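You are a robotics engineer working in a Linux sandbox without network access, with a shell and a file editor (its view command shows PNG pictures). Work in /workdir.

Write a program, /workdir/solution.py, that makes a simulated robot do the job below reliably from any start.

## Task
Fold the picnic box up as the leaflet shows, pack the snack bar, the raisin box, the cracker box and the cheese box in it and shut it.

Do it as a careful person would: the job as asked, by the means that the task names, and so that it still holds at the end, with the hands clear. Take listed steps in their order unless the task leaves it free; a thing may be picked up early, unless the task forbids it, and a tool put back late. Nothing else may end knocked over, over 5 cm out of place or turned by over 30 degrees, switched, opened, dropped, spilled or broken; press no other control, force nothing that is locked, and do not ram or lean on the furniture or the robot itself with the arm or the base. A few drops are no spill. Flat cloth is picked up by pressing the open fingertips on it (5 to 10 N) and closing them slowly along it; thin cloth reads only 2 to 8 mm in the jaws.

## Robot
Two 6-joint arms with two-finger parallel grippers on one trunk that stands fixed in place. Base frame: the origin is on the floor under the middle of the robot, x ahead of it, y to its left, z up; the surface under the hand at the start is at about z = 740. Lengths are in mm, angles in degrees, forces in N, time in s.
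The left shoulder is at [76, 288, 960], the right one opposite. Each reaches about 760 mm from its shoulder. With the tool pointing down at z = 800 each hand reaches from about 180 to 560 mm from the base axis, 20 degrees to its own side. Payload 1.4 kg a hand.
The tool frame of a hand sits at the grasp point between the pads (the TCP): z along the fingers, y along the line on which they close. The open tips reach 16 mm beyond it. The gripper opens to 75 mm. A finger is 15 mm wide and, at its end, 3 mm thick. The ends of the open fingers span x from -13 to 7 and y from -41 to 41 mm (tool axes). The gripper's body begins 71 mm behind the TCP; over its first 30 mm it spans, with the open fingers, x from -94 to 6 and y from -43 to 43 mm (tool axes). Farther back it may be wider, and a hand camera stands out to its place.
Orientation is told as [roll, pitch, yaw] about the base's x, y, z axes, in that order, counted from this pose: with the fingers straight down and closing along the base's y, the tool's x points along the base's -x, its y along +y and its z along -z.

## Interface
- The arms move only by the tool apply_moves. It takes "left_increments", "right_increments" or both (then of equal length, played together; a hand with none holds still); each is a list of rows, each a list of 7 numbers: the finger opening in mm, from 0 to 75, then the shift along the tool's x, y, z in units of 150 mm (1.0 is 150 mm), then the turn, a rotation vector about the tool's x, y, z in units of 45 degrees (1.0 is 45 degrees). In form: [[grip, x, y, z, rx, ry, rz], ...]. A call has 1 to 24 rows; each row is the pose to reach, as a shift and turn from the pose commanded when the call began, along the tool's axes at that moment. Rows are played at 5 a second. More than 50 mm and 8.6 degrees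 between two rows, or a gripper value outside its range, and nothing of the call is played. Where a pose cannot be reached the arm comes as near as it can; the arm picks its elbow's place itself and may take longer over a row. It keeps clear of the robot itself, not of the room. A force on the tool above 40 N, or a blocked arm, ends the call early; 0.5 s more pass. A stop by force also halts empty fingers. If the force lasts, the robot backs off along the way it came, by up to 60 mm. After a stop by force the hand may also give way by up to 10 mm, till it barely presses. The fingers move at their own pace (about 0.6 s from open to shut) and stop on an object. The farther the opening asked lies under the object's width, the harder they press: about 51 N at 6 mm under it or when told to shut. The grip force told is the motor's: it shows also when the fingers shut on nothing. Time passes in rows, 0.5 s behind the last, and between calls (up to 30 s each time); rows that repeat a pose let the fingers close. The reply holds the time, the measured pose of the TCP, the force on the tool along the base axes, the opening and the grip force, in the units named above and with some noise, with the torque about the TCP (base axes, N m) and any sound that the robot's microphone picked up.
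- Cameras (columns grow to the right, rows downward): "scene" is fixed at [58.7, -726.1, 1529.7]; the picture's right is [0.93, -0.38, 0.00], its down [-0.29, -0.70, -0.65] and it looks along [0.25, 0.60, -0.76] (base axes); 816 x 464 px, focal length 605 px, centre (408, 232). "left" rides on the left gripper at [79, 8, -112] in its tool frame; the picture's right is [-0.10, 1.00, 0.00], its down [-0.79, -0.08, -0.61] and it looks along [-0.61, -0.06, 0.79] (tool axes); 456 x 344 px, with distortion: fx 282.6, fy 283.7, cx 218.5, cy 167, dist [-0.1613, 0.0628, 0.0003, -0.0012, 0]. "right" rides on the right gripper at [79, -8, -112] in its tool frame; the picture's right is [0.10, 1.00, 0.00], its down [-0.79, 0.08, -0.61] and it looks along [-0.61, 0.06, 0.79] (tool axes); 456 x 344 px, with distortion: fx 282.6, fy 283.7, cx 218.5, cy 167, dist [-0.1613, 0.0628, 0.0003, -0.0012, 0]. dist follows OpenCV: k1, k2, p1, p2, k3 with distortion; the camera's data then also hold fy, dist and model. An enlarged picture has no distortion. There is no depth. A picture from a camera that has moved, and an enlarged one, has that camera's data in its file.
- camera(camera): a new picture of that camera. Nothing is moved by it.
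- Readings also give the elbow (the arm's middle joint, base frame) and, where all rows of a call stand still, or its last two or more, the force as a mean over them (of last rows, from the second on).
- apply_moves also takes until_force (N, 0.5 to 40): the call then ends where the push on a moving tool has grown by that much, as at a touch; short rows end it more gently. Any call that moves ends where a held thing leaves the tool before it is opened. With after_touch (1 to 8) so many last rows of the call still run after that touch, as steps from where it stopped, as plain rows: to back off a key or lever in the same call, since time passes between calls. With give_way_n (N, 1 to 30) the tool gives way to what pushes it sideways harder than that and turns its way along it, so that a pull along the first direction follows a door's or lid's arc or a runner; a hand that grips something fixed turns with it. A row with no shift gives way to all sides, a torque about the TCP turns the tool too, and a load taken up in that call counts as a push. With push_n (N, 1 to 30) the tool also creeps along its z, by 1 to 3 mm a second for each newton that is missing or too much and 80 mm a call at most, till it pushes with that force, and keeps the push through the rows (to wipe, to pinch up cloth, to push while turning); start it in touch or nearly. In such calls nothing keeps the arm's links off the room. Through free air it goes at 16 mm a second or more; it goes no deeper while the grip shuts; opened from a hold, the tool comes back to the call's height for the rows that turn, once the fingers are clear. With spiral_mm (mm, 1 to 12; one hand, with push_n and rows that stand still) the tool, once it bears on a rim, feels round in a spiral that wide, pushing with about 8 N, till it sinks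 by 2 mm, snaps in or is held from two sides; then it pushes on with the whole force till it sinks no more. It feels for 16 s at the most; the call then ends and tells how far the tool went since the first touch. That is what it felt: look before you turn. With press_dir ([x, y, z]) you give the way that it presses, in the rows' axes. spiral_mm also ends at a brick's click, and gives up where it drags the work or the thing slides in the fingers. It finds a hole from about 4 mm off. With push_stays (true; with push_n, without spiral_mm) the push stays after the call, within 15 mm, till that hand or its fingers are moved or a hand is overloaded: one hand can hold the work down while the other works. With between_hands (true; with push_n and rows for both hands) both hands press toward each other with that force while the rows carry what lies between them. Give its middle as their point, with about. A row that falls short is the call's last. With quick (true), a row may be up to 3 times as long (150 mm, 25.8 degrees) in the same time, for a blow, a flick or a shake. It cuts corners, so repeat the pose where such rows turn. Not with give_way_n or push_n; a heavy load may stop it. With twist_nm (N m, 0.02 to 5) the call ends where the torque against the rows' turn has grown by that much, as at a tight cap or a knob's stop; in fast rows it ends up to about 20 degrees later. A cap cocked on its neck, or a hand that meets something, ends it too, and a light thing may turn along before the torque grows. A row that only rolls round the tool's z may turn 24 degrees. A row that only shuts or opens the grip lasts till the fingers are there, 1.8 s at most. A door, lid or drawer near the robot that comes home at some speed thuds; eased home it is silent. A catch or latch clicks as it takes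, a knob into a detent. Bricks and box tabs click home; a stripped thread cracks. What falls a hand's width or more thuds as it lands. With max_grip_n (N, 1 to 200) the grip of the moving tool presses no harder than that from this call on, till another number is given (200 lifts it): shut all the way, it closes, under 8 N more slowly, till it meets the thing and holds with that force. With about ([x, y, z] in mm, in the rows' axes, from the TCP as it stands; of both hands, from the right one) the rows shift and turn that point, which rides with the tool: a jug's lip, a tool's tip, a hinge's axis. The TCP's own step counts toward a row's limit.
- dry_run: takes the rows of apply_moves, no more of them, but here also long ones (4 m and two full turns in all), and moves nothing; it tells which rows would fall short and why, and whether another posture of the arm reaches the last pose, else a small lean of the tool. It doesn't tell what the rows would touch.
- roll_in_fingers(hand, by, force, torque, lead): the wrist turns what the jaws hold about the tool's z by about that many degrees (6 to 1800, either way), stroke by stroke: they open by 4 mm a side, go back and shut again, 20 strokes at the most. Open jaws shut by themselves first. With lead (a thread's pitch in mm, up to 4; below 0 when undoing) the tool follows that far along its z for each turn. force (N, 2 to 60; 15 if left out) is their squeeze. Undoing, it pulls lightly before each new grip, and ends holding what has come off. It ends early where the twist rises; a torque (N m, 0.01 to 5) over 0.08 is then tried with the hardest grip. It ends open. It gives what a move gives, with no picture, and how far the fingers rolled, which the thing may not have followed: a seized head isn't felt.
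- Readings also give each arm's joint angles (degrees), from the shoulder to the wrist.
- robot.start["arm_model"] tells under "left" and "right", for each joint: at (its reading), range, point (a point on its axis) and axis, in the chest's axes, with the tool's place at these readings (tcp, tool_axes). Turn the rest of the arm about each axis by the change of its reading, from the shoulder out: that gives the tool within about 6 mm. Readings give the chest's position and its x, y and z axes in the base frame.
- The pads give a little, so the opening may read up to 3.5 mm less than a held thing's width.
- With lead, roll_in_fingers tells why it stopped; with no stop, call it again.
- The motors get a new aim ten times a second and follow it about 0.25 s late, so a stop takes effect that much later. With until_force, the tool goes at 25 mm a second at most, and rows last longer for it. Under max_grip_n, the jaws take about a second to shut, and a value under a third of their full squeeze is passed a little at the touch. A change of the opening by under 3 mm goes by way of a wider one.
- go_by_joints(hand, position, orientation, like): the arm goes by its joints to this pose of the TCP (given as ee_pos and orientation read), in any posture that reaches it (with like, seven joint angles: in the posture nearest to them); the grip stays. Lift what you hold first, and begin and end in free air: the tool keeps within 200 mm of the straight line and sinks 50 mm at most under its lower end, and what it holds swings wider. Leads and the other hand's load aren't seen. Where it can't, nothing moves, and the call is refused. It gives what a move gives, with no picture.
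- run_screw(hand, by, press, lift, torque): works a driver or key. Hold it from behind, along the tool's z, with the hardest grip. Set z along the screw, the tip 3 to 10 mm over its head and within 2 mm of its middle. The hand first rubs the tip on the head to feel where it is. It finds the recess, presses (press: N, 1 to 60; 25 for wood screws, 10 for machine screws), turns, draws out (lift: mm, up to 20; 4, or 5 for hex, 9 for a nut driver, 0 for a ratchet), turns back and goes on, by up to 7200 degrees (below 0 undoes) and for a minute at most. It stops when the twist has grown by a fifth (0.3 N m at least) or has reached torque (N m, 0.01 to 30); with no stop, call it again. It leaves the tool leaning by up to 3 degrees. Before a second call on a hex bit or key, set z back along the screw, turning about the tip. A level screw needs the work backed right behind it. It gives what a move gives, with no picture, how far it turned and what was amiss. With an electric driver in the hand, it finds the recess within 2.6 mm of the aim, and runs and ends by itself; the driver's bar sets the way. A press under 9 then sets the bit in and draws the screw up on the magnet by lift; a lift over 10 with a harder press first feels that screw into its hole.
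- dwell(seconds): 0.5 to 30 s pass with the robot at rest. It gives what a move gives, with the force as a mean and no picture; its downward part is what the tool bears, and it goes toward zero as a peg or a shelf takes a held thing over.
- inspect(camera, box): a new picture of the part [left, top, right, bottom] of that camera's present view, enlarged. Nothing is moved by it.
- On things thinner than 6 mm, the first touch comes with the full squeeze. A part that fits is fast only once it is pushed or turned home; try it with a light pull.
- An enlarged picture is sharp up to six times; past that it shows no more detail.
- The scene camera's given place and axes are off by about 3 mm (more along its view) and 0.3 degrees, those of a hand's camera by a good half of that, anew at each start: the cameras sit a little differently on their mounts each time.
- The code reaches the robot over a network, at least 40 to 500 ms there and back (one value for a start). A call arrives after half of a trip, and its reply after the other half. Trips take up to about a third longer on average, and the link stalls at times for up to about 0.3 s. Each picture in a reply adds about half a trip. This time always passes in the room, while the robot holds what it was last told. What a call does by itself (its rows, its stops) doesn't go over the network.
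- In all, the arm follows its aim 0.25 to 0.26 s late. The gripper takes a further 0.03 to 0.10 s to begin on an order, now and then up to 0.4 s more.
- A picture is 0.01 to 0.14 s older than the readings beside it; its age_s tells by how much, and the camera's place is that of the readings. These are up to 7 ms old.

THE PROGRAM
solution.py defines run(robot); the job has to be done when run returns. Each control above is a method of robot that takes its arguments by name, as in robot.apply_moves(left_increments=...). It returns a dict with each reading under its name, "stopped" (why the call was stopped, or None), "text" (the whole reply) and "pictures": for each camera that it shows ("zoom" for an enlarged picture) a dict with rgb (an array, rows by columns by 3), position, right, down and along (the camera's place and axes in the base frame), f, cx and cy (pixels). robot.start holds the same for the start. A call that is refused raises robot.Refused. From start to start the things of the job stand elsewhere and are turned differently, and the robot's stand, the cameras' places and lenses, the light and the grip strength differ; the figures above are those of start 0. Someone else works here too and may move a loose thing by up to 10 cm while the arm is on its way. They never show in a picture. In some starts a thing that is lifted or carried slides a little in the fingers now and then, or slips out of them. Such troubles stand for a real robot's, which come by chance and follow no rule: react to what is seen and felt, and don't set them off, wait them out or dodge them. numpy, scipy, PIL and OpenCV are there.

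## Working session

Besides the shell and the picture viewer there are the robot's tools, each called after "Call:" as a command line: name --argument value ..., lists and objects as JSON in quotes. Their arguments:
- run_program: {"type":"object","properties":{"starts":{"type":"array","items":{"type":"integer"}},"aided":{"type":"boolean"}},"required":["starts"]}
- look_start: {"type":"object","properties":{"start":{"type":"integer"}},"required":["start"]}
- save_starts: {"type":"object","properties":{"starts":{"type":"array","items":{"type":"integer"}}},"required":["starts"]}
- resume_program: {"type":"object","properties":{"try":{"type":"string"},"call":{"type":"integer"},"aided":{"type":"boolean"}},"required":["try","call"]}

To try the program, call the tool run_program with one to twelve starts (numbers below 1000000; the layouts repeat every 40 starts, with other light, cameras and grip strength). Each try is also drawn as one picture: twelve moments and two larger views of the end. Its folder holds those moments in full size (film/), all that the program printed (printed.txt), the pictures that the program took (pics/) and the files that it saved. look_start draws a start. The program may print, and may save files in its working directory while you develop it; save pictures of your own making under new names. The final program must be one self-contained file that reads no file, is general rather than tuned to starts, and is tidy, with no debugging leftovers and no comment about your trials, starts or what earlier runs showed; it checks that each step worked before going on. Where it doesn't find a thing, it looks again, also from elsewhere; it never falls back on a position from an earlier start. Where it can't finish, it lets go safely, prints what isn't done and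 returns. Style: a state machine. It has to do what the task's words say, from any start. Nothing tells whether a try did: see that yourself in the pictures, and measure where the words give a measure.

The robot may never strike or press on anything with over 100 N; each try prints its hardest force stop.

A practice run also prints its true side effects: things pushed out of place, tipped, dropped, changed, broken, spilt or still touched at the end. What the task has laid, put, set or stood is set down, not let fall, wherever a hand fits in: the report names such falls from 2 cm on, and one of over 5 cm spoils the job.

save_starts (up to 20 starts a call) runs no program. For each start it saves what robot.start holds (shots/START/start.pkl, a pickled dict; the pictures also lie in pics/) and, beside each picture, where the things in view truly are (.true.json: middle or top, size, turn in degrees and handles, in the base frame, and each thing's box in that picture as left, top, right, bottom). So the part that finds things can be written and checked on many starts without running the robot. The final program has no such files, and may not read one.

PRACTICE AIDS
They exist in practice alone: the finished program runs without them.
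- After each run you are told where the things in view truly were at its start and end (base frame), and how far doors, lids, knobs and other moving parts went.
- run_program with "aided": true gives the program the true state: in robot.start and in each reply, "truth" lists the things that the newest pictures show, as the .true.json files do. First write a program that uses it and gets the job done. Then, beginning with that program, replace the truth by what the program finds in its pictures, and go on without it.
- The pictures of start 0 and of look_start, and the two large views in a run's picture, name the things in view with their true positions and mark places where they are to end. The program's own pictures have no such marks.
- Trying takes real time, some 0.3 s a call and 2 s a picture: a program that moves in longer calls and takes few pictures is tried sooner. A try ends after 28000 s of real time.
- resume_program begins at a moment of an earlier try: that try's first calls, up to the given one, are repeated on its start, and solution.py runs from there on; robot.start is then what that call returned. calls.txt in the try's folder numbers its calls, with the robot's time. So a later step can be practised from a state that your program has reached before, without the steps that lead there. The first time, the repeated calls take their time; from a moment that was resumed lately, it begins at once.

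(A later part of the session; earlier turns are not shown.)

```bash
cd /workdir && cat src/job.py
```

```text
def tool_axes(box, side, out, front=0.0, camera=180.0):
    """Tool axes for a hand whose wrist leans outward and toward the box's front by these angles.

    The camera lies toward the front at 180 degrees and outward at 90."""
    up = box.way(-np.tan(np.radians(front)), side * np.tan(np.radians(out)), 1)
    return axes(-up, box.way(np.cos(np.radians(camera)), side * np.sin(np.radians(camera)), 0))


def tip_at(point, R, grip=0.0, finger=None):
    """The pose that puts the fingers' end at a point; with a direction for finger, the end of the finger on that side."""
    across = 0.0 if finger is None else np.sign(R[:, 1] @ finger) * grip / 2
    return Pose(point - R @ vec(-1.5, across, 16), R, grip)


def shifted(pose, shift):
    return pose._replace(p=pose.p + shift)


def pushing(pose, force):
    return pose._replace(push=force)


def bulge(R, normal, height):
    """How far the shut fingers stand out beyond their tip along a normal, up to this height above the tip."""
    corners = np.array([(x, y, 0) for x in (5.5, -5.5) for y in (-3, 3)]) @ R.T
    edges = np.array([(x, y, -1) for x in (0, -1) for y in (-0.15, 0.15)]) @ R.T
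    return (np.vstack([corners, corners + edges * height / edges[:, 2:]]) @ normal).max()


def ear_axes(box, side, end, angle, fold):
    """For an ear of the back wall (end 1) or front wall (end -1): the ways up its hinge, out to its end, and of its folding."""
    radial, normal = box.way(end * cos(angle), 0, sin(angle)), box.way(-end * sin(angle), 0, cos(angle))
    outward = box.way(0, side, 0)
    return radial, cos(fold) * outward + sin(fold) * normal, cos(fold) * normal - sin(fold) * outward


def blend(x, table):
    """The row of a table for this value of its first column."""
    table = np.array(table, float)
    return [np.interp(x, table[:, 0], column) for column in table.T[1:]]


def cos(deg):
    return np.cos(np.radians(deg))


def sin(deg):
    return np.sin(np.radians(deg))


class Job(Rig):
    """The state machine: each state is a method that returns the name of the next."""

    WORK_X = 400.0

    def __init__(self, robot):
        super().__init__(robot)
        self.worker = self.hands[0]

    def note(self, *words):
        pass

    # ---- seeing

    def measure(self, views, *folds, reach=12.0):
        """Bring the box's pose and these folds up to date from pictures."""
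        box = self.box.copy()
        for name in folds:
            tries = []
            for angle in self.box.folds.get(name, 0.0) + np.arange(-80, 41, 5.0):
                box.folds[name] = angle
                tries.append((sum(agreement(v, box) for v in views) - 2 * abs(angle - self.box.folds.get(name, 0.0)), angle))
            box.folds[name] = max(t for t in tries if t[1] > -6)[1]
        box, doubt, count = fit_box(views, box, folds, reach)
        self.note("measure", count, {k: round(v, 1) for k, v in doubt.items()}, views=views, box=box)
        self.box = box

    def view_pose(self, hand, u, v, out, front, camera, distance):
        """A pose from which the hand's camera looks at a point of the table, given in the base's axes from the box's middle."""
        R = tool_axes(Box(0, 0, 0), hand.side, out, front, camera)
        eye = vec(self.box.x + u, self.box.y + hand.side * v, TABLE) - distance * R @ vec(-0.37, 0, 0.93)
        return Pose(eye - R @ hand.eye, R, 75.0)

    def survey(self):
        """Find the blank."""
        self.travel({hand: self.rest_pose(hand, 75.0) for hand in self.hands})
        scene = self.look(None)
        self.box = fit_box([scene], search_box([scene], Box(360, 0, 0), 200, 42)[0])[0]
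        return "calibrate"

    def calibrate(self):
        """Look at the blank from several postures and learn the errors of both arms from it."""
        scene = self.look(None, False)
        sightings = [(None, None, scene, *place_camera(scene, self.box, vec(15, 15, 15, 2, 2, 2)))]
        for view in ((0, 90, 12, 0, 90, 330), (-60, 130, 20, 25, 110, 275), (10, 160, 5, 0, 140, 290),
                     (110, 130, 20, 0, 180, 260), (70, 110, 42, 0, 180, 295), (150, 120, 15, 30, 170, 280)):
            goals = {}
            for hand in self.hands:
                for away in (0, 40, 80, 120):
                    pose = self.view_pose(hand, view[0] + away, *view[1:])
                    q = self.reach(hand, pose, 8)
                    if q is not None and (self.room(hand, q, 75)[[0, 2, 5]] > (75, 50, 30)).all():
                        goals[hand] = pose
                        break
            self.travel(goals)
            self.wait(0.5)
            for hand in goals:
                seen = self.look(hand, False)
                found = place_camera(seen, self.box, vec(15, 15, 15, 5, 5, 5))
                if found:
                    sightings.append((hand, hand.reading_of(seen), seen, *found))
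        self.box, self.scene_error, worst = calibrate(sightings, self.hands, self.box)
        self.note("calibrated", len(sightings), worst)
        return "square_up"

    # ---- holding and sliding

    def hold_pose(self, hand, place, z, box=None):
        u, v, grip, out, front = place
        box = box or self.box
        R = tool_axes(box, hand.side, out, front, 90)
        return tip_at(box.at(u, hand.side * v, BOARD + z + abs(R[2, 1]) * grip / 2), R, grip)

    def fits(self, hand, pose, stand=50):
        q = self.reach(hand, pose)
        return q is not None and (self.room(hand, q, pose.grip)[[2, 5]] > (stand, 20)).all()

    def hold(self, hand, place, beside=None, force=25.0):
        """Press the box to the table with the fingertips, while the other hand goes to a pose beside it."""
        while place[4] > -10 and not self.fits(hand, self.hold_pose(hand, place, 0)):
            place = (*place[:4], place[4] - 5)
        self.travel({hand: self.hold_pose(hand, place, 14), **({self.other(hand): beside} if beside else {})})
        self.true_up(hand)
        pose = self.hold_pose(hand, place, -1)
        self.move({hand: [pose, pushing(pose, -0.6 * force * EZ)]}, 4)
        self.move({hand: [pushing(pose, -np.clip(1.6 * force - self.force(hand)[2], 0, 1.4 * force) * EZ)]})

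    def let_go(self, *hands):
        poses = {hand: pushing(hand.pose(), np.zeros(3)) for hand in hands}
        self.move({hand: [pose, shifted(pose, 18 * EZ)] for hand, pose in poses.items()}, 9)

    def touch(self, hand, pose):
        """Set the fingers on the table, which is where they should be in this pose, and learn their true height from it."""
        self.move({hand: [shifted(pose, -2 * EZ), pushing(shifted(pose, -2 * EZ), -9 * EZ)]}, 4)
        off = (self.force(hand)[2] - 9) / 2.5 - 2
        hand.errors[8] -= off
        hand.goal = shifted(hand.pose(), -off * EZ)
        self.note("touch", off)

    def slide(self, x, y, yaw, places):
        """Slide the box over the table with a fingertip of each hand pressed on it."""
        def between(k):
            return Box(*(vec(self.box.x, self.box.y, self.box.yaw) * (1 - k) + vec(x, y, yaw) * k), self.box.folds)

        def pose(hand, place, k, z):
            return self.hold_pose(hand, (*place, 0, 10, 0), z, between(k))

        for _ in range(4):
            if np.hypot(self.box.x - x, self.box.y - y) < 18 and abs(self.box.yaw - yaw) < 5:
                return
            chosen = {hand: next((p for p in places if all(self.fits(hand, pose(hand, p, k, 0)) for k in (0, 1))), None) for hand in self.hands}
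            if None in chosen.values():
                raise Trouble("the box is out of reach")
            self.travel({hand: pose(hand, p, 0, 14) for hand, p in chosen.items()})
            self.move({hand: [pose(hand, p, 0, -1), pushing(pose(hand, p, 0, -1), -10 * EZ)] for hand, p in chosen.items()}, 4)
            self.note("pressed")
            pull = {hand: pose(hand, p, 1, 0).p - pose(hand, p, 0, 0).p for hand, p in chosen.items()}
            self.move({hand: [pushing(pose(hand, p, k, -1), 11 * pull[hand] / (np.linalg.norm(pull[hand]) + 5) - 10 * EZ) for k in np.linspace(0, 1, 5)]
                       for hand, p in chosen.items()}, 7)
            self.note("slid")
            self.let_go(*self.hands)
            self.box = between(1)
            self.locate()
        raise Trouble("the box does not slide")

    def locate(self, *folds):
        """Look at the box from both sides."""
        self.travel({hand: self.view_pose(hand, -30, 110, 15, 0, 100, 300) for hand in self.hands})
        views = [self.look(hand) for hand in self.hands]
        self.box = search_box(views, self.box, 130, 36)[0]
        self.measure(views, *folds)

    def square_up(self):
        self.worker = self.hands[int(self.box.yaw < 0)]
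        self.slide(np.clip(self.box.x + 15, 300, 345), -40 * self.worker.side, 18 * self.worker.side, ((0, 140), (45, 140), (100, 135), (170, 110)))
        return "raise_back"

    # ---- folding

    def edge_pose(self, hand, end, lift, gap=0.0, z=0.0, push=0.0, down=0.0):
        """One finger pad beside the free edge of a back ear (end 1) or front ear (end -1) that is lifted by so much."""
        point = self.box.at(end * 91, hand.side * (105 + np.sqrt(62.2 ** 2 - lift ** 2) + gap), lift + z + 0.3)
        pose = tip_at(point, tool_axes(self.box, hand.side, 4), 66.0, self.box.way(0, hand.side, 0))
        return pushing(pose, self.box.way(0, -hand.side * push, -lift / 62.2 * push - down))

    def pry(self, hand, end):
        """Lift the edge of a flat ear by the friction of one finger pad, far enough for it to stay off the table."""
        def at(*args):
            return self.edge_pose(hand, end, *args)

        self.move({hand: [at(0, 18, 30), at(0, 8, 7)]}, 10)
        self.true_up(hand)
        self.touch(hand, at(0, 8))
        self.move({hand: [at(0, 8, 0, 0, 4), at(0, 0, 0, 7, 5), at(0, 0, 0, 7, 5), at(0, 0, 0, 10, 14), at(0, 0, 0, 10, 14)]}, 3)
        self.note("pry in")
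        self.move({hand: [at(0, 0, 0, 10, down) for down in (11, 8, 5, 2)] + [at(z, 0, 0, 10) for z in np.linspace(2.5, 48, 19)]})
        self.note("pry top")
        self.move({hand: [at(48), at(48, 20), at(42, 28)]}, 9)

    def pry_up(self, hand, end, place):
        ear = hand.name + (" back ear" if end > 0 else " front ear")
        self.hold(self.other(hand), place, self.edge_pose(hand, end, 0, 18, 35))
        self.measure([self.look(hand)])
        for _ in range(4):
            self.pry(hand, end)
            self.box.folds[ear] = 18
            self.measure([self.look(hand)], ear)
            if self.box.folds[ear] > 12:
                return
        raise Trouble("the %s does not come off the table" % ear)

    def twist_pose(self, hand, end, angle, grip=0.0, push=0.0):
        """The fingers on an ear of the back wall (end 1) or the front wall (end -1), with that wall at this angle."""
        if end > 0:
            slant, radius, out = 28, 38, 39
            fold, lift = blend(angle, ((0, 55, 0), (40, 46, 0), (62, 30, 0), (84, 5, 13), (96, -6, 13), (120, -25, 0), (158, -44, 0)))
        else:
            slant, radius, out = 35, 42, 35
            fold, lift = blend(angle, ((0, 42, 0), (40, 36, 0), (90, -4, 0), (115, -17, 0), (140, -25, 0)))
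        radial, along, _ = ear_axes(self.box, hand.side, end, angle, fold)
        R = axes(-cos(slant) * along - sin(slant) * radial, -end * radial)
        point = self.box.at(end * 66.5, hand.side * 105, BOARD / 2 + lift) + radius * radial + out * along
        return pushing(tip_at(point, R, grip), push * self.box.way(-end * sin(angle), 0, cos(angle)))

    def pinch_ear(self, hand, end):
        """Get one finger under a pried ear, and take the ear between the pads."""
        pose = self.twist_pose(hand, end, 0)
        tip = self.box.local(pose.p + pose.R @ vec(-1.5, 0, 16))

        def lower_finger(out, z, grip):
            return tip_at(self.box.at(tip[0], tip[1] + hand.side * out, z), pose.R, grip, -EZ)

        self.travel({hand: lower_finger(62, 26, 70)})
        self.move({hand: [lower_finger(56, 8, 70)]}, 8)
        self.true_up(hand)
        self.move({hand: [lower_finger(20, 7, 70), lower_finger(10, 14, 45), lower_finger(3, tip[2] - 3, 16), pose._replace(grip=8)]}, 8)
        self.note("astride")
        self.set_grip(hand, 0)
        self.note("pinched", self.reading[hand.name + "_opening"])

    def twist(self, hand, end, first, last, goal=None, push=0.0, lift=0.0):
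        """Turn a wall by its ear from one angle to another, and take the box along to a goal."""
        start, goal = vec(self.box.x, self.box.y, self.box.yaw), goal or (self.box.x, self.box.y, self.box.yaw)
        path = []
        for k in np.linspace(0, 1, 9)[1:]:
            self.box = Box(*(start + (goal - start) * k), self.box.folds)
            path.append(shifted(self.twist_pose(hand, end, first + (last - first) * k, 0, push), lift * EZ))
        self.box.folds["back" if end > 0 else "front"] = last
        self.move({hand: path}, 12, 5)
        self.note("twist", last, self.reading[hand.name + "_opening"], self.reading[hand.name + "_wrist_torque"])

    def leave_ear(self, hand):
        pose = hand.pose()._replace(grip=30)
        self.set_grip(hand, 30)
        self.move({hand: [shifted(pose, -45 * pose.R[:, 2]), shifted(pose, -45 * pose.R[:, 2] + 30 * EZ)]})
        self.note("left")

    def raise_back(self):
        self.pry_up(self.worker, 1, (0, 30, 60, 20, 0))
        return "crease_back"

    def crease_back(self):
        hand, holder = self.worker, self.other(self.worker)
        self.pinch_ear(hand, 1)
        self.twist(hand, 1, 0, 62, push=3)
        self.let_go(holder)
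        self.travel({holder: self.rest_pose(holder)})
        self.twist(hand, 1, 62, 96, (370, -50 * hand.side, 16 * hand.side))
        self.twist(hand, 1, 96, 135, (410, -70 * hand.side, 22 * hand.side))
        self.twist(hand, 1, 135, 160)
        self.zoom()
        self.wait(5)
        self.note("creased")
        self.twist(hand, 1, 160, 110, (440, -20 * hand.side, 22 * hand.side))
        self.twist(hand, 1, 110, 92, (450, 0, 22 * hand.side), lift=-5)
        self.leave_ear(hand)
        self.worker = holder
        self.box.folds["back"] = 88
        self.locate("back", "lid", hand.name + " back ear")
        return "raise_front"

    def raise_front(self):
        self.pry_up(self.worker, -1, (12, 60, 0, 30, 14))
        return "crease_front"

    def crease_front(self):
        hand, holder = self.worker, self.other(self.worker)
        self.pinch_ear(hand, -1)
        for first, last in ((0, 70), (70, 130)):
            self.twist(hand, -1, first, last, push=3)
        self.wait(4)
        self.twist(hand, -1, 130, 76)
        self.let_go(holder)
        self.travel({holder: self.rest_pose(holder)})
        self.twist(hand, -1, 76, 76, (420, 0, -2 * hand.side), lift=3)
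        self.leave_ear(hand)
        self.locate("front", "back", "lid", hand.name + " front ear")
        self.front_rest = self.box.folds["front"]
        return "first_ears"

    def rim_pose(self, hand, angle, grip=0.0, lift=0.0, down=0.0):
        """The fingers astride the top of the front wall, with that wall at this angle."""
        radial, outward = self.box.way(-cos(angle), 0, sin(angle)), self.box.way(0, hand.side, 0)
        R = axes(-cos(28) * radial - sin(28) * outward, outward)
        return pushing(tip_at(self.box.at(-66.5, hand.side * 58, BOARD / 2 + lift) + 38 * radial, R, grip), -down * EZ)

    def take_rim(self, hand, beside):
        """Hold the box by its front wall, while the other hand goes to a pose beside it."""
        pose = self.rim_pose(hand, self.box.folds["front"], 36)
        self.travel({hand: shifted(pose, -48 * pose.R[:, 2]), self.other(hand): beside})
        self.true_up(hand)
        self.move({hand: [pose]}, 12)
        self.set_grip(hand, 0)
        self.box.folds["front"] = 84
        self.move({hand: [self.rim_pose(hand, 84, down=10)]})
        self.note("rim", self.reading[hand.name + "_opening"])

    def leave_rim(self, hand):
        pose = self.rim_pose(hand, self.front_rest)
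        self.box.folds["front"] = self.front_rest
        self.move({hand: [pose]})
        self.set_grip(hand, 30)
        self.move({hand: [shifted(pose, -48 * pose.R[:, 2])._replace(grip=30)]})

    def ear_pose(self, hand, end, angle, force=0.0, clear=0.0):
        """The shut fingers behind an ear of the upright back wall (end 1) or front wall (end -1), with that ear at this angle."""
        lean = blend(angle, ((0, 55, 28, 88), (60, 50, 26, 84), (150, 47, 28, 75))) if end > 0 else blend(angle, ((0, 25, 0, 145), (40, 25, 3, 180), (90, 25, 12, 180)))
        R = tool_axes(self.box, hand.side, *lean)
        radial, along, normal = ear_axes(self.box, hand.side, end, self.box.folds["back" if end > 0 else "front"], angle)
        point = self.box.at(end * 66.5, hand.side * 105, BOARD / 2) + 36 * radial + 43 * along
        return pushing(tip_at(point - (bulge(R, normal, 13 if end > 0 else 19) + 1.5 + clear) * normal, R), force * normal)

    def fold_ears(self, hand):
        self.worker = hand
        for end, name in ((-1, " front ear"), (1, " back ear")):
            first = self.ear_pose(hand, end, 0, 0, 10)
            beside = shifted(first, self.box.way(0, hand.side * 50, 25))
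            if end < 0:
                self.take_rim(self.other(hand), beside)
            else:
                self.travel({hand: beside})
            self.move({hand: [first, self.ear_pose(hand, end, 0)]}, 14)
            for part in np.array_split(np.arange(8, 145, 8), 2):
                self.move({hand: [self.ear_pose(hand, end, a, min(a / 8, 3)) for a in part]})
                self.note("ear", part[-1])
            self.wait(3)
            self.note("creased")
            self.box.folds[hand.name + name] = 83
            last = self.ear_pose(hand, end, 70)
            self.move({hand: [self.ear_pose(hand, end, a) for a in (125, 105, 85, 70)] + [shifted(last, self.box.way(0, hand.side * 45, 35))]})
            self.note("ear in")

    def first_ears(self):
        self.fold_ears(self.hands[0])
        self.leave_rim(self.hands[1])
        return "second_ears"

    def second_ears(self):
        self.fold_ears(self.hands[1])
        return "first_side"

    def rise_pose(self, hand, angle, radius=None):
        """The shut fingers under a side wall that stands at this angle."""
        radius = radius or np.interp(angle, (20, 50), (116, 108))
        normal = self.box.way(0, -hand.side * sin(angle), cos(angle))
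        point = self.box.at(-22, hand.side * (108.2 + radius * cos(angle)), BOARD / 2 + radius * sin(angle)) - 4.5 * normal
        return pushing(tip_at(point, tool_axes(self.box, hand.side, *blend(angle, ((20, 58, 0), (70, 45, 14))))), np.clip(angle / 10 - 1, 0, 2) * normal)

    def roll_pose(self, hand, angle):
        """One finger on the inner wall, which is rolled over by this angle, the other outside the outer wall."""
        way, normal = vec(-sin(angle), cos(angle)), vec(-cos(angle), -sin(angle))
        inner = vec(108.2 - 6.9 * sin(angle / 2), 64.6 + 6.9 * cos(angle / 2)) + 42 * way - np.interp(angle, (0, 90), (4.5, 1.5)) * normal
        chord = vec(110.5, np.interp(angle, (135, 180), (27, 22.6))) - inner
        grip, lean = np.linalg.norm(chord), np.degrees(np.arctan2(-chord[1], chord[0]))
        if angle < 90:
            grip, lean = np.interp(angle, (5, 50, 90), (0, 72, 67)), np.interp(angle, (50, 90), (45, 42))
        pose = tip_at(self.box.at(-22, hand.side * inner[0], inner[1]), tool_axes(self.box, hand.side, lean, 17), grip, self.box.way(0, -hand.side, 0))
        return pushing(pose, np.interp(angle, (0, 20, 100, 160), (2.5, 4, 4, 0)) * self.box.way(0, hand.side * normal[0], normal[1]))

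    def fold_side(self, hand):
        self.worker, holder = hand, self.other(hand)
        outside = self.rise_pose(hand, 4, 155)
        self.travel({hand: shifted(outside, 25 * EZ)})
        self.measure([self.look(hand)])
        self.move({hand: [self.rise_pose(hand, 4, 150)], holder: [self.rim_pose(holder, self.front_rest - 9, lift=19)]}, 8)
        self.note("lifted")
        self.move({hand: [self.rise_pose(hand, 5), self.rise_pose(hand, 12)]}, 10)
        self.move({hand: [self.rise_pose(hand, 12)] * 3, holder: [self.rim_pose(holder, 76, lift=4), self.rim_pose(holder, 79), self.rim_pose(holder, 81, down=10)]}, 5)
        self.note("under")
        self.move({hand: [self.rise_pose(hand, a) for a in np.arange(18, 55, 6)]})
        self.note("half")
        self.move({hand: [self.rise_pose(hand, a) for a in np.arange(60, 91, 6)]})
        self.move({holder: [self.rim_pose(holder, 88, down=12)]})
        self.note("upright")
        self.zoom()
        for part in np.array_split(np.arange(6, 181, 6), 4):
            self.move({hand: [self.roll_pose(hand, a) for a in part]})
            self.note("roll", part[-1])
        self.set_grip(hand, 0, max_grip_n=25)
        self.wait(1)
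        self.note("squeezed", self.reading[hand.name + "_opening"])
        last = self.roll_pose(hand, 180)._replace(grip=30)
        self.move({hand: [last, last, shifted(last, 70 * EZ)]}, 14)
        self.box.folds.update({hand.name + name: 90 for name in (" outer", " top", " inner", " front ear", " back ear")})
        self.note("rolled")
        self.look(hand)
        self.leave_rim(holder)

    def first_side(self):
        self.fold_side(self.hands[1])
        self.front_rest = 85
        return "second_side"

    def second_side(self):
        self.take_rim(self.hands[1], shifted(self.rise_pose(self.hands[0], 4, 155), 25 * EZ))
        self.fold_side(self.hands[0])
        return "done"
```

```bash
cd /workdir && cat src/view.py src/hand.py src/dev.py
```

```text
def chroma(rgb):
    r, g, b = cv2.GaussianBlur(rgb.astype(np.float32), (0, 0), 0.7).transpose(2, 0, 1)
    return np.log((r + 6) / (b + 6)), np.log((g + 6) / (r + 6)), (r + g + b) / 3, (r + g) / 2 - b


def colour_cast(rgb):
    """How far a camera's picture of the blue table is off its plain colour; None if it shows too little of it."""
    warm, green, light, _ = chroma(rgb)
    blue = (green - warm > 0.14) & (light > 40)
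    if blue.mean() < 0.05:
        return None
    return np.median(warm[blue]) + 0.25, np.median(green[blue]) - 0.15


class View:
    """One picture with its camera; R takes the base frame to the camera's axes."""

    def __init__(self, picture, cast=None):
        self.rgb = picture["rgb"]
        self.R = Rot.from_matrix([picture["right"], picture["down"], picture["along"]]).as_matrix()
        self.p = np.array(picture["position"], float)
        self.f = vec(picture["f"], picture.get("fy", picture["f"]))
        self.centre = vec(picture["cx"], picture["cy"]) - 0.5
        self.dist = np.array(picture.get("dist", np.zeros(5)), float)
        self.size = vec(*self.rgb.shape[1::-1])
        cast = cast or colour_cast(self.rgb) or (0, 0)
        warm, green, self.light, self.yellow = chroma(self.rgb)
        self.warm, self.green = warm - cast[0], green - cast[1]
        self.card = ((self.warm > 0.65) & (self.green > -0.45) & (self.green < -0.08)).astype(np.float32)
        self.table = ((self.green - self.warm > 0.2) & (self.warm > -0.6) & (self.green < 0.32)).astype(np.float32)

    def project(self, points, R=None, p=None):
        """Pixels of these points, and which of them lie in the picture."""
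        c = (points - (self.p if p is None else p)) @ (self.R if R is None else R).T
        xy = c[:, :2] / np.maximum(c[:, 2:], 1.0)
        r2 = (xy * xy).sum(1, keepdims=True)
        k1, k2, p1, p2, _ = self.dist
        near = np.minimum(r2, 2.0)
        swirl = 2 * xy[:, :1] * xy[:, 1:] * vec(p1, p2) + (near + 2 * xy * xy) * vec(p2, p1)
        px = (xy * (1 + k1 * near + k2 * near * near) + swirl) * self.f + self.centre
        return px, (c[:, 2] > 20) & (r2[:, 0] < 2) & (px > 2).all(1) & (px < self.size - 3).all(1)

    def rays(self, px):
        K = np.array([[self.f[0], 0, self.centre[0]], [0, self.f[1], self.centre[1]], [0, 0, 1]])
        xy = cv2.undistortPoints(np.asarray(px, float).reshape(-1, 1, 2), K, self.dist).reshape(-1, 2)
        return np.c_[xy, np.ones(len(xy))] @ self.R

    def on_level(self, px, z):
        d = self.rays(px)
        return self.p + d * ((z - self.p[2]) / d[:, 2:])


def sample(image, px):
    px = px.astype(np.float32)
    if px.ndim == 2:
        return image[tuple(np.clip(np.round(px[:, ::-1]).astype(int), 0, np.array(image.shape[:2]) - 1).T)]
    return cv2.remap(image, px[..., 0], px[..., 1], cv2.INTER_LINEAR, borderMode=cv2.BORDER_REPLICATE)


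def depth_to_card(origin, points, Rs, ts, skip=None):
    """For the ray to each point, the share of its length at which it first meets a panel."""
    first = np.full(len(points), np.inf)
    for i, name in enumerate(NAMES):
        o, d = (origin - ts[i]) @ Rs[i], (points - origin) @ Rs[i]
        k = (BOARD / 2 - o[2]) / np.where(np.abs(d[:, 2]) < 1e-6, 1e-6, d[:, 2])
        hit = (k > 0) & within(PANELS[name][3], o[:2] + k[:, None] * d[:, :2], 0.5)
        if skip is not None:
            hit &= skip != i
        first = np.where(hit, np.minimum(first, k), first)
    return first


def find_edges(view, box, reach, R=None, p=None):
    """Look for the box's outline within reach (mm) of where it is expected: panels, flat points, pixels, normals."""
    eye = view.p if p is None else p
    Rs, ts = box.frames()
    Rp, tp = Rs[EDGE_PANEL], ts[EDGE_PANEL]
    above = np.einsum("ij,ij->i", eye - tp, Rp[:, :, 2]) - BOARD / 2
    flat = np.c_[EDGE_AT, np.where(above > 0, BOARD, 0.0)]
    points = np.einsum("nij,nj->ni", Rp, flat) + tp
    out = np.einsum("nij,nj->ni", Rp[:, :, :2], EDGE_NORMAL)
    px, seen = view.project(points, R, p)
    far = np.linalg.norm(points - eye, axis=1)
    along = view.project(points + np.cross(Rp[:, :, 2], out), R, p)[0] - px
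    normal = np.c_[along[:, 1], -along[:, 0]] / (np.linalg.norm(along, axis=1)[:, None] + 1e-9)
    across = ((view.project(points + out, R, p)[0] - px) * normal).sum(1)
    normal *= np.sign(across)[:, None]
    scale = view.f[0] / far
    seen &= np.abs(across) > 0.2 * scale
    seen &= depth_to_card(eye, points, Rs, ts, EDGE_PANEL) > 1 - 4 / far
    seen &= np.isinf(depth_to_card(eye, points + 6 * out, Rs, ts))
    i = np.flatnonzero(seen)
    if len(i) == 0:
        return i, flat[i], px[i], normal[i], scale[i]
    span = np.clip(reach * scale[i], 2.5, 60)[:, None]
    steps = np.arange(-int(span.max()) - 2, int(span.max()) + 3, 1.0)
    line = px[i, None] + normal[i, None] * steps[:, None]
    drop = sample(view.yellow, line - 0.7 * normal[i, None]) - sample(view.yellow, line + 0.7 * normal[i, None])
    beyond = line + normal[i, None] * (3 + 2.2 * scale[i, None, None])
    good = (sample(view.card, line - 2.5 * normal[i, None]) > 0.5) & (sample(view.table, beyond) > 0.5)
    score = np.where(good & (np.abs(steps) <= span), drop * np.exp(-0.5 * (steps / span) ** 2), 0)
    k = np.clip(score.argmax(1), 1, len(steps) - 2)
    a, b, c = (drop[np.arange(len(i)), k + j] for j in (-1, 0, 1))
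    shift = steps[k] + np.clip(0.5 * (a - c) / np.minimum(a - 2 * b + c, -1e-3), -1, 1)
    found = score.max(1) > 7
    i, shift = i[found], shift[found]
    return EDGE_PANEL[i], flat[i], px[i] + normal[i] * shift[:, None], normal[i], scale[i]


def edge_errors(view, edges, frames, R=None, p=None):
    """How far the outline lies from the edges found, in units of what is to be expected."""
    panel, flat, px, normal, scale = edges
    points = np.einsum("nij,nj->ni", frames[0][panel], flat) + frames[1][panel]
    return ((view.project(points, R, p)[0] - px) * normal).sum(1) / np.hypot(0.5, 0.5 * scale)


def settle(errors, x, spread, soft=1.5, rounds=3):
    """Robust least squares of errors(x), with x held to zero by its spread; also gives the weight of the result."""
    for _ in range(rounds):
        e = errors(x)
        J = np.column_stack([(errors(x + d) - e) / 1e-3 for d in np.eye(len(x)) * 1e-3])
        w = 1 / (1 + (e / soft) ** 2)
        weight = J.T @ (J * w[:, None]) + np.diag(1 / spread ** 2)
        x = x - np.linalg.solve(weight, J.T @ (w * e) + x / spread ** 2)
    return x, weight


def agreement(view, box):
    """Card minus table inside the box's outline, counted in pixels."""
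    mask = np.zeros(view.card.shape, np.uint8)
    for R, t, name in zip(*box.frames(), NAMES):
        corners = PANELS[name][3]
        rim = np.linspace(corners, np.roll(corners, -1, 0), 3, endpoint=False).transpose(1, 0, 2).reshape(-1, 2)
        px = view.project(np.c_[rim, np.full(len(rim), BOARD / 2)] @ R.T + t)[0]
        cv2.fillPoly(mask, [np.round(np.clip(px, -2000, 3000)).astype(np.int32)], 1)
    inside = mask > 0
    return view.card[inside].sum() - view.table[inside].sum()


def search_box(views, box, reach, turn):
    """The pose within this reach and turn of the given one that best fits the pictures, roughly, and how well."""
    Rs, ts = Box(0, 0, 0, box.folds).frames()
    inner = np.einsum("nij,nj->ni", Rs[EDGE_PANEL, :, :2], EDGE_AT - 9 * EDGE_NORMAL) + ts[EDGE_PANEL]
    outer = np.einsum("nij,nj->ni", Rs[EDGE_PANEL, :, :2], EDGE_AT + 9 * EDGE_NORMAL) + ts[EDGE_PANEL]
    best, step = box.copy(), max(reach / 14, 4.0)
    while True:
        shifts = np.arange(-reach, reach + 0.1, step)
        shifts = np.array([(x, y, 0) for x in shifts for y in shifts]) + vec(best.x, best.y, 0)
        clear = [np.isinf(depth_to_card(v.p, outer @ rot(EZ, best.yaw).T + vec(best.x, best.y, 0), *best.frames())) for v in views]
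        found = []
        for yaw in best.yaw + np.linspace(-turn, turn, 2 * int(np.ceil(turn * 3 / step)) + 1):
            score = np.zeros(len(shifts))
            for view, free in zip(views, clear):
                for points, sign in ((inner[::3], 1), (outer[free][::3], -1)):
                    px, seen = view.project((points @ rot(EZ, yaw).T + shifts[:, None]).reshape(-1, 3))
                    score += sign * (seen * sample(view.card - view.table, px)).reshape(len(shifts), -1).sum(1)
            found.append((score.max(), *shifts[score.argmax(), :2], yaw))
        score, best.x, best.y, best.yaw = max(found)
        if step <= 4:
            return best, score
        reach, turn, step = 1.5 * step, step / 2, max(step / 3, 4.0)


def moved_camera(view, x):
    """The camera's axes and place after a shift and a turn (degrees) about a point before it."""
    turn = expm(np.radians(x[3:]))
    pivot = view.p + 150 * view.R[2]
    return view.R @ turn.T, pivot + x[:3] + turn @ (view.p - pivot)


def place_camera(view, box, spread):
    """Where a camera truly is, from the box's outline: its shift and turn, and the weight of that; None if it is not seen."""
    x, frames = np.zeros(6), box.frames()
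    for reach in (36, 24, 12, 6, 3, 2):
        edges = find_edges(view, box, reach, *moved_camera(view, x))
        if len(edges[0]) < 35:
            return None
        x, weight = settle(lambda y: edge_errors(view, edges, frames, *moved_camera(view, y)), x, spread, max(1.5, reach / 2))
    if np.median(np.abs(edge_errors(view, edges, frames, *moved_camera(view, x)))) > 0.8:
        return None
    return x, weight


def fit_box(views, box, folds=(), reach=12.0, slack=15.0):
    """Fit the box's pose and these folds to its edges; gives the box, what is uncertain of each, and the edges that agree."""
    spread = np.r_[slack, slack, slack / 3, np.full(len(folds), 12.0), np.tile([0.3, 0.3, 1.0, 0.3, 0.3, 0.3], len(views))]
    n = 3 + len(folds)

    def posed(x):
        new = Box(box.x + x[0], box.y + x[1], box.yaw + x[2], box.folds)
        new.folds.update({name: box.folds.get(name, 0.0) + d for name, d in zip(folds, x[3:])})
        return new, [moved_camera(v, y) for v, y in zip(views, x[n:].reshape(-1, 6))]

    def errors(x):
        new, cameras = posed(x)
        frames = new.frames()
        return np.concatenate([edge_errors(v, e, frames, *c) for v, e, c in zip(views, edges, cameras)])

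    x = np.zeros(len(spread))
    for r in (reach, reach * 0.6, reach * 0.3, 2):
        new, cameras = posed(x)
        edges = [find_edges(v, new, max(r, 2), *c) for v, c in zip(views, cameras)]
        x, weight = settle(errors, x, spread, max(1.5, r / 2))
    doubt = np.sqrt(np.diag(np.linalg.inv(weight)))
    return posed(x)[0], dict(zip(("x", "y", "yaw", *folds), doubt)), int((np.abs(errors(x)) < 2).sum())


def read_pose(reading, name):
    turn = Rot.from_euler("xyz", reading[name + "_orientation"], degrees=True).as_matrix()
    return np.array(reading[name + "_ee_pos"], float), turn @ DOWN


def find_tip(view, px):
    """The apex of a dark fingertip near this pixel, or None."""
    x, y = np.round(px).astype(int)
    patch = cv2.resize(view.light[y - 16:y + 20, x - 18:x + 18], None, fx=4, fy=4)
    finger, ground = np.percentile(patch[100:], 10), np.percentile(patch[:60], 25)
    if ground < 1.5 * finger + 5:
        return None
    labels = cv2.connectedComponents((patch < (finger + ground) / 2).astype(np.uint8))[1]
    mask = labels == np.bincount(labels[-1], minlength=2)[1:].argmax() + 1
    top = np.argmax(mask.sum(1) >= 12)
    if not 4 <= top < 100 or mask[top + 12].sum() > 48:
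        return None
    return vec(x - 18, y - 16) + (vec(np.nonzero(mask[top:top + 10])[1].mean(), top) - 1.5) / 4


class Hand:
    """One arm with its gripper and camera, and what is known of the errors of its readings.

    The errors are: offsets of the six joints, a shift of the base, the sag of three joints, and the camera's seat."""

    SPREAD = vec(0.7, 0.7, 0.7, 3, 3, 3, 15, 5, 4, 0.4, 0.5, 0.5, 1.5, 1.5, 1.5, 0.25, 0.25, 0.25)
    STIFFNESS = vec(220, 280, 180, 25, 17, 7)

    def __init__(self, start, name):
        self.name, self.side = name, 1 if name == "left" else -1
        self.arm = Arm(start, name)
        self.errors = np.zeros(len(self.SPREAD))
        self.aim = read_pose(start, name)
        self.q = self.arm.solve(*self.aim)[0]
        self.grip, self.goal = start[name + "_opening"], None
        view = View(start["pictures"][name])
        self.eye, self.eye_axes = (view.p - self.aim[0]) @ self.aim[1], view.R @ self.aim[1]
        self.cast = colour_cast(view.rgb)

    def true_pose(self, p, R, q, errors=None):
        """Where the tool truly is when it reads p and R, at the joint angles q."""
        e = self.errors if errors is None else errors
        p0, R0, points, dirs = self.arm.chain(q)
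        masses = np.array([(points[1] + points[2]) / 2, (points[2] + points[3]) / 2, points[4], p0 + R0 @ vec(-43, 0, -130)])
        share = vec(1.4, 1.0, 0.45, 0.9) * (np.arange(6)[:, None] < vec(2, 3, 4, 6))
        lever = share @ masses - share.sum(1)[:, None] * points
        torque = 0.0098 * (lever[:, 0] * dirs[:, 1] - lever[:, 1] * dirs[:, 0])
        dq = e[:6] + vec(0, 0, 0, 0.2, 0.15, 0.2) * np.tanh(torque / 0.05)
        dq[1:4] += (e[9:12] + vec(0.2, 1.2, 0.3)) * torque[1:4] / vec(8, 5, 1.5)
        p1, R1 = self.arm.chain(q + dq)[:2]
        return p + p1 - p0 + e[6:9], R1 @ R0.T @ R

    def command(self, p, R, q):
        """The pose to ask for so that the tool truly comes to p and R, its joint angles, and by how much they miss."""
        pc, Rc = p, R
        for _ in range(3):
            q, miss = self.arm.solve(pc, Rc, q)
            pt, Rt = self.true_pose(pc, Rc, q)
            pc, Rc = pc + p - pt, R @ Rt.T @ Rc
        return pc, Rot.from_matrix(Rc).as_matrix(), q, miss

    def pose(self):
        """The true pose that the hand is told to keep."""
        return self.goal or Pose(*self.true_pose(*self.aim, self.q), self.grip)

    def strain(self, q, force):
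        """By how much the joints must be told to go on for the fingertips to push with this force."""
        p, R, points, dirs = self.arm.chain(q)
        return np.degrees(np.cross(dirs, p + 16 * R[:, 2] - points) @ force / 1000 / self.STIFFNESS)

    def balls(self, q=None, grip=None):
        q = self.q if q is None else q
        balls = arm_balls(self.arm, q + self.errors[:6], self.name, self.grip if grip is None else grip)
        return balls + np.r_[self.errors[6:9] - 3 * EZ, 0]

    def reading_of(self, view):
        R = view.R.T @ self.eye_axes
        p = view.p - R @ self.eye
        return p, R, self.arm.solve(p, R, self.q)[0]

    def tip_pixels(self, view, errors):
        """Where the tips of the open fingers are to be seen."""
        tips = np.array([(4.7, -39.85, 16), (4.7, 39.85, 16)])
        return view.project(tips, self.eye_axes @ expm(np.radians(errors[15:18])), self.eye + errors[12:15])[0]

    def tips_in(self, views):
        """Where the tips of the open fingers are seen, or None."""
        found = [[find_tip(view, px) for px in self.tip_pixels(view, 0 * self.errors)] for view in views]
        found = [pair for pair in found if all(px is not None for px in pair)]
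        return np.median(found, 0) if len(found) > 1 else None

    def camera(self, reading, errors=None):
        """The true axes and place of the hand's camera at this reading."""
        e = self.errors if errors is None else errors
        p, R = self.true_pose(*reading, e)
        return self.eye_axes @ expm(np.radians(e[15:18])) @ R.T, p + R @ (self.eye + e[12:15])


def calibrate(sightings, hands, box):
    """Find both arms' errors and the box's pose from where the cameras saw themselves to be.

    A sighting is (hand or None for the scene camera, reading, view, shift and turn, weight).
    Gives the box, the scene camera's shift and turn, and the worst disagreement left."""
    n = len(Hand.SPREAD)
    spread = np.r_[Hand.SPREAD, Hand.SPREAD, 4, 4, 4, 0.3, 0.3, 0.3, 30, 30, 10]
    jitter = np.diag(vec(0.6, 0.6, 0.6, 0.2, 0.2, 0.2) ** 2)
    views = [[s[2] for s in sightings if s[0] is hand] for hand in hands]
    tips = [hand.tips_in(seen) for hand, seen in zip(hands, views)]
    roots = [np.linalg.cholesky(np.linalg.inv(np.linalg.inv(s[4]) + jitter)).T for s in sightings]

    def errors(x):
        turn, centre, out = rot(EZ, x[-1]), box.at(0, 0, 0), []
        for (hand, reading, view, moved, _), root in zip(sightings, roots):
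            if hand is None:
                R, p = view.R @ expm(np.radians(x[2 * n + 3:2 * n + 6])).T, view.p + x[2 * n:2 * n + 3]
            else:
                R, p = hand.camera(reading, x[hands.index(hand) * n:][:n])
            R, p = R @ turn, centre + turn.T @ (p - centre - vec(x[-3], x[-2], 0))
            model = np.r_[p + 150 * R[2] - view.p - 150 * view.R[2], np.degrees(cv2.Rodrigues(R.T @ view.R)[0].ravel())]
            out.append(root @ (model - moved))
        for i, hand in enumerate(hands):
            if tips[i] is not None:
                out.append((hand.tip_pixels(views[i][0], x[i * n:][:n]) - tips[i]).ravel() / 0.7)
        return np.concatenate(out)

    x = settle(errors, np.zeros(len(spread)), spread, 50, 2)[0]
    x = settle(errors, x, spread, 3, 2)[0]
    for i, hand in enumerate(hands):
        hand.errors = x[i * n:][:n]
    return Box(box.x + x[-3], box.y + x[-2], box.yaw + x[-1]), x[2 * n:2 * n + 6], np.abs(errors(x)).max()


# ---------------- development harness
import pickle, base64, zlib, time
TN = {'front wall': 'front', 'back wall': 'back', 'lid': 'lid', 'tuck flap': 'tuck', 'lid flap': 'tuck'}
for s_ in HANDS:
    TN.update({s_ + ' outer wall': s_ + ' outer', s_ + ' wall top': s_ + ' top', s_ + ' inner wall': s_ + ' inner', s_ + ' front ear': s_ + ' front ear', s_ + ' back ear': s_ + ' back ear', s_ + ' lid wing': s_ + ' wing'})
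def short(n): return ''.join(w[0] for w in n.split()).upper() if ' ' in n else n[:2]
ABORT = True
class Counted:
    def __init__(s, robot, n): s.robot, s.n, s.start, s.Refused, s.log, s.truth = robot, n, robot.start, robot.Refused, [], robot.start.get('truth', [])
    def __getattr__(s, name):
        def call(**kw):
            r = getattr(s.robot, name)(**kw); s.n += 1; s.truth = r.get('truth', s.truth)
            s.log.append((s.n, name, {k: v for k, v in r.items() if k not in ('pictures', 'arm_model')}, [h.q.copy() for h in s.job.hands]))
            odd = [str(v)[:90] for k, v in r.items() if v and (k == 'stopped' or 'out of reach' in k or 'sound' in k or 'heard' in k)]
            if odd: print('   !', s.n, *odd)
            if r.get('stopped') and ABORT: s.job.note('stopped'); raise Trouble('dev abort')
            return r
        return call
def overlay(v, B, k=1):
    im = cv2.resize(v.rgb[:, :, ::-1], None, fx=k, fy=k, interpolation=cv2.INTER_CUBIC).copy(); Rs, ts = B.frames()
    for i, n in enumerate(NAMES):
        o = PANELS[n][3]; P = np.vstack([np.linspace(a, b, 8) for a, b in zip(o, np.roll(o, -1, 0))]); px, ok = v.project(np.c_[P, np.full(len(P), 1.5)] @ Rs[i].T + ts[i])
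        q = np.round(((px + .5) * k - .5) * 16).astype(np.int32)
        for j in range(len(q) - 1):
            if ok[j] and ok[j + 1]: cv2.line(im, tuple(map(int, q[j])), tuple(map(int, q[j + 1])), (0, 0, 255), 1, cv2.LINE_AA, 4)
    return im
class Dev(Job):
    def note(self, *words, views=(), box=None, shot=None):
        R = self.robot; T = {t['name']: t for t in R.truth}; out = [R.n, *[round(float(w), 1) if isinstance(w, (float, np.floating)) else w.round(1).tolist() if isinstance(w, np.ndarray) else w for w in words]]
        if box is not None:
            out = out[:3] + ['est', round(box.x, 1), round(box.y, 1), round(box.yaw, 1), {short(k): round(float(a)) for k, a in box.folds.items() if k in words[2]}, 'sd', [float(x) for x in words[2].values()]]
            for i, v in enumerate(views): cv2.imwrite('z%03d%s.png' % (R.n, 'abcd'[i]), overlay(v, box))
            pickle.dump(([(v.rgb, v.R, v.p, v.f, v.centre, v.dist) for v in views], vars(self.box), vars(box), R.truth), open('m%03d.pkl' % R.n, 'wb'))
        elif self.box is not None:
            h = self.worker; p, Rm = h.true_pose(*read_pose(self.reading, h.name), h.q); g = h.pose()
            out += ['tip', self.box.local(p + Rm @ vec(-1.5, 0, 16)).round().astype(int).tolist(), 'd', ((p + 16 * Rm[:, 2] - g.p - 16 * g.R[:, 2]) @ rot(EZ, self.box.yaw)).round().astype(int).tolist(), 'a', int(np.degrees(np.linalg.norm(logm(Rm.T @ g.R)))), 'F', [int(x) for x in self.reading[h.name + '_wrist_force']], 'H', int(self.reading[self.other(h).name + '_wrist_force'][2])]
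        if 'picnic box' in T:
            b = T['picnic box']; out += ['|', int(b['centre'][0]), int(b['centre'][1]), int(b['yaw'] + 90), *(['tilt', b['tilt']] if b['tilt'] else [])]
            out += [' '.join('%s%d' % (short(TN.get(n[11:], n)), round(t['now'])) for n, t in T.items() if 'now' in t and abs(t['now']) > 1.9)]
        print(*out)
    def zoom(self, w=110, at=(0, 0, 40)):
        px = View(self.scene_picture).project(self.box.at(*at)[None])[0][0]
        r = self.robot.inspect(camera='scene', box=[int(max(0, px[0] - w)), int(max(0, px[1] - w * .57)), int(min(816, px[0] + w)), int(min(464, px[1] + w * .57))])
        cv2.imwrite('z%03ds.png' % self.robot.n, r['pictures']['zoom']['rgb'][:, :, ::-1])
    def tipshot(self, hand):
        r = self.robot.inspect(camera=hand.name, box=[150, 75, 302, 189])
        cv2.imwrite('z%03dt.png' % self.robot.n, r['pictures']['zoom']['rgb'][:, :, ::-1])
def pack(o):
    if isinstance(o, dict): return {k: pack(v) for k, v in o.items()}
    if isinstance(o, list): return [pack(v) for v in o]
    if isinstance(o, Pose): return ('POSE', tuple(o))
    if type(o).__name__ in ('Hand', 'Arm', 'Box', 'Snack'): return ('OBJ', type(o).__name__, pack(vars(o)))
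    return o
def unpack(o):
    if isinstance(o, dict): return {k: unpack(v) for k, v in o.items()}
    if isinstance(o, list): return [unpack(v) for v in o]
    if isinstance(o, tuple) and len(o) == 2 and isinstance(o[0], str) and o[0] == 'POSE': return Pose(*o[1])
    if isinstance(o, tuple) and len(o) == 3 and isinstance(o[0], str) and o[0] == 'OBJ':
        x = object.__new__(globals()[o[1]]); vars(x).update(unpack(o[2])); return x
    return o
def run(robot):
    if SNAP:
        n, state, d = pickle.loads(zlib.decompress(base64.b64decode(SNAP))); job = object.__new__(Dev); vars(job).update(unpack(d))
        job.robot = Counted(robot, n); job.worker = job.hands[job.worker]; state = FIRST or state
    else:
        job = Dev(Counted(robot, 0)); state = 'survey'; job.scene_picture = dict(robot.start['pictures']['scene'], rgb=np.zeros((464, 816, 3), np.uint8))
    job.robot.job = job
    for h in job.hands: vars(h).setdefault('goal', None)
    try:
        while True:
            d = {k: v for k, v in vars(job).items() if k != 'robot'}; d['worker'] = job.hands.index(job.worker); d['reading'] = {k: v for k, v in job.reading.items() if k not in ('pictures', 'truth', 'text')}
            open('snap_%s_%d.txt' % (state, job.robot.n), 'w').write(base64.b64encode(zlib.compress(pickle.dumps((job.robot.n, state, pack(d))))).decode())
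            print('==', state, job.robot.n, 't', job.reading.get('time_s'))
            if state in ('done', LAST): break
            state = getattr(job, state)()
    except Trouble as e:
        print('TROUBLE', e)
    finally:
        pickle.dump(job.robot.log, open('log.pkl', 'wb'))
```

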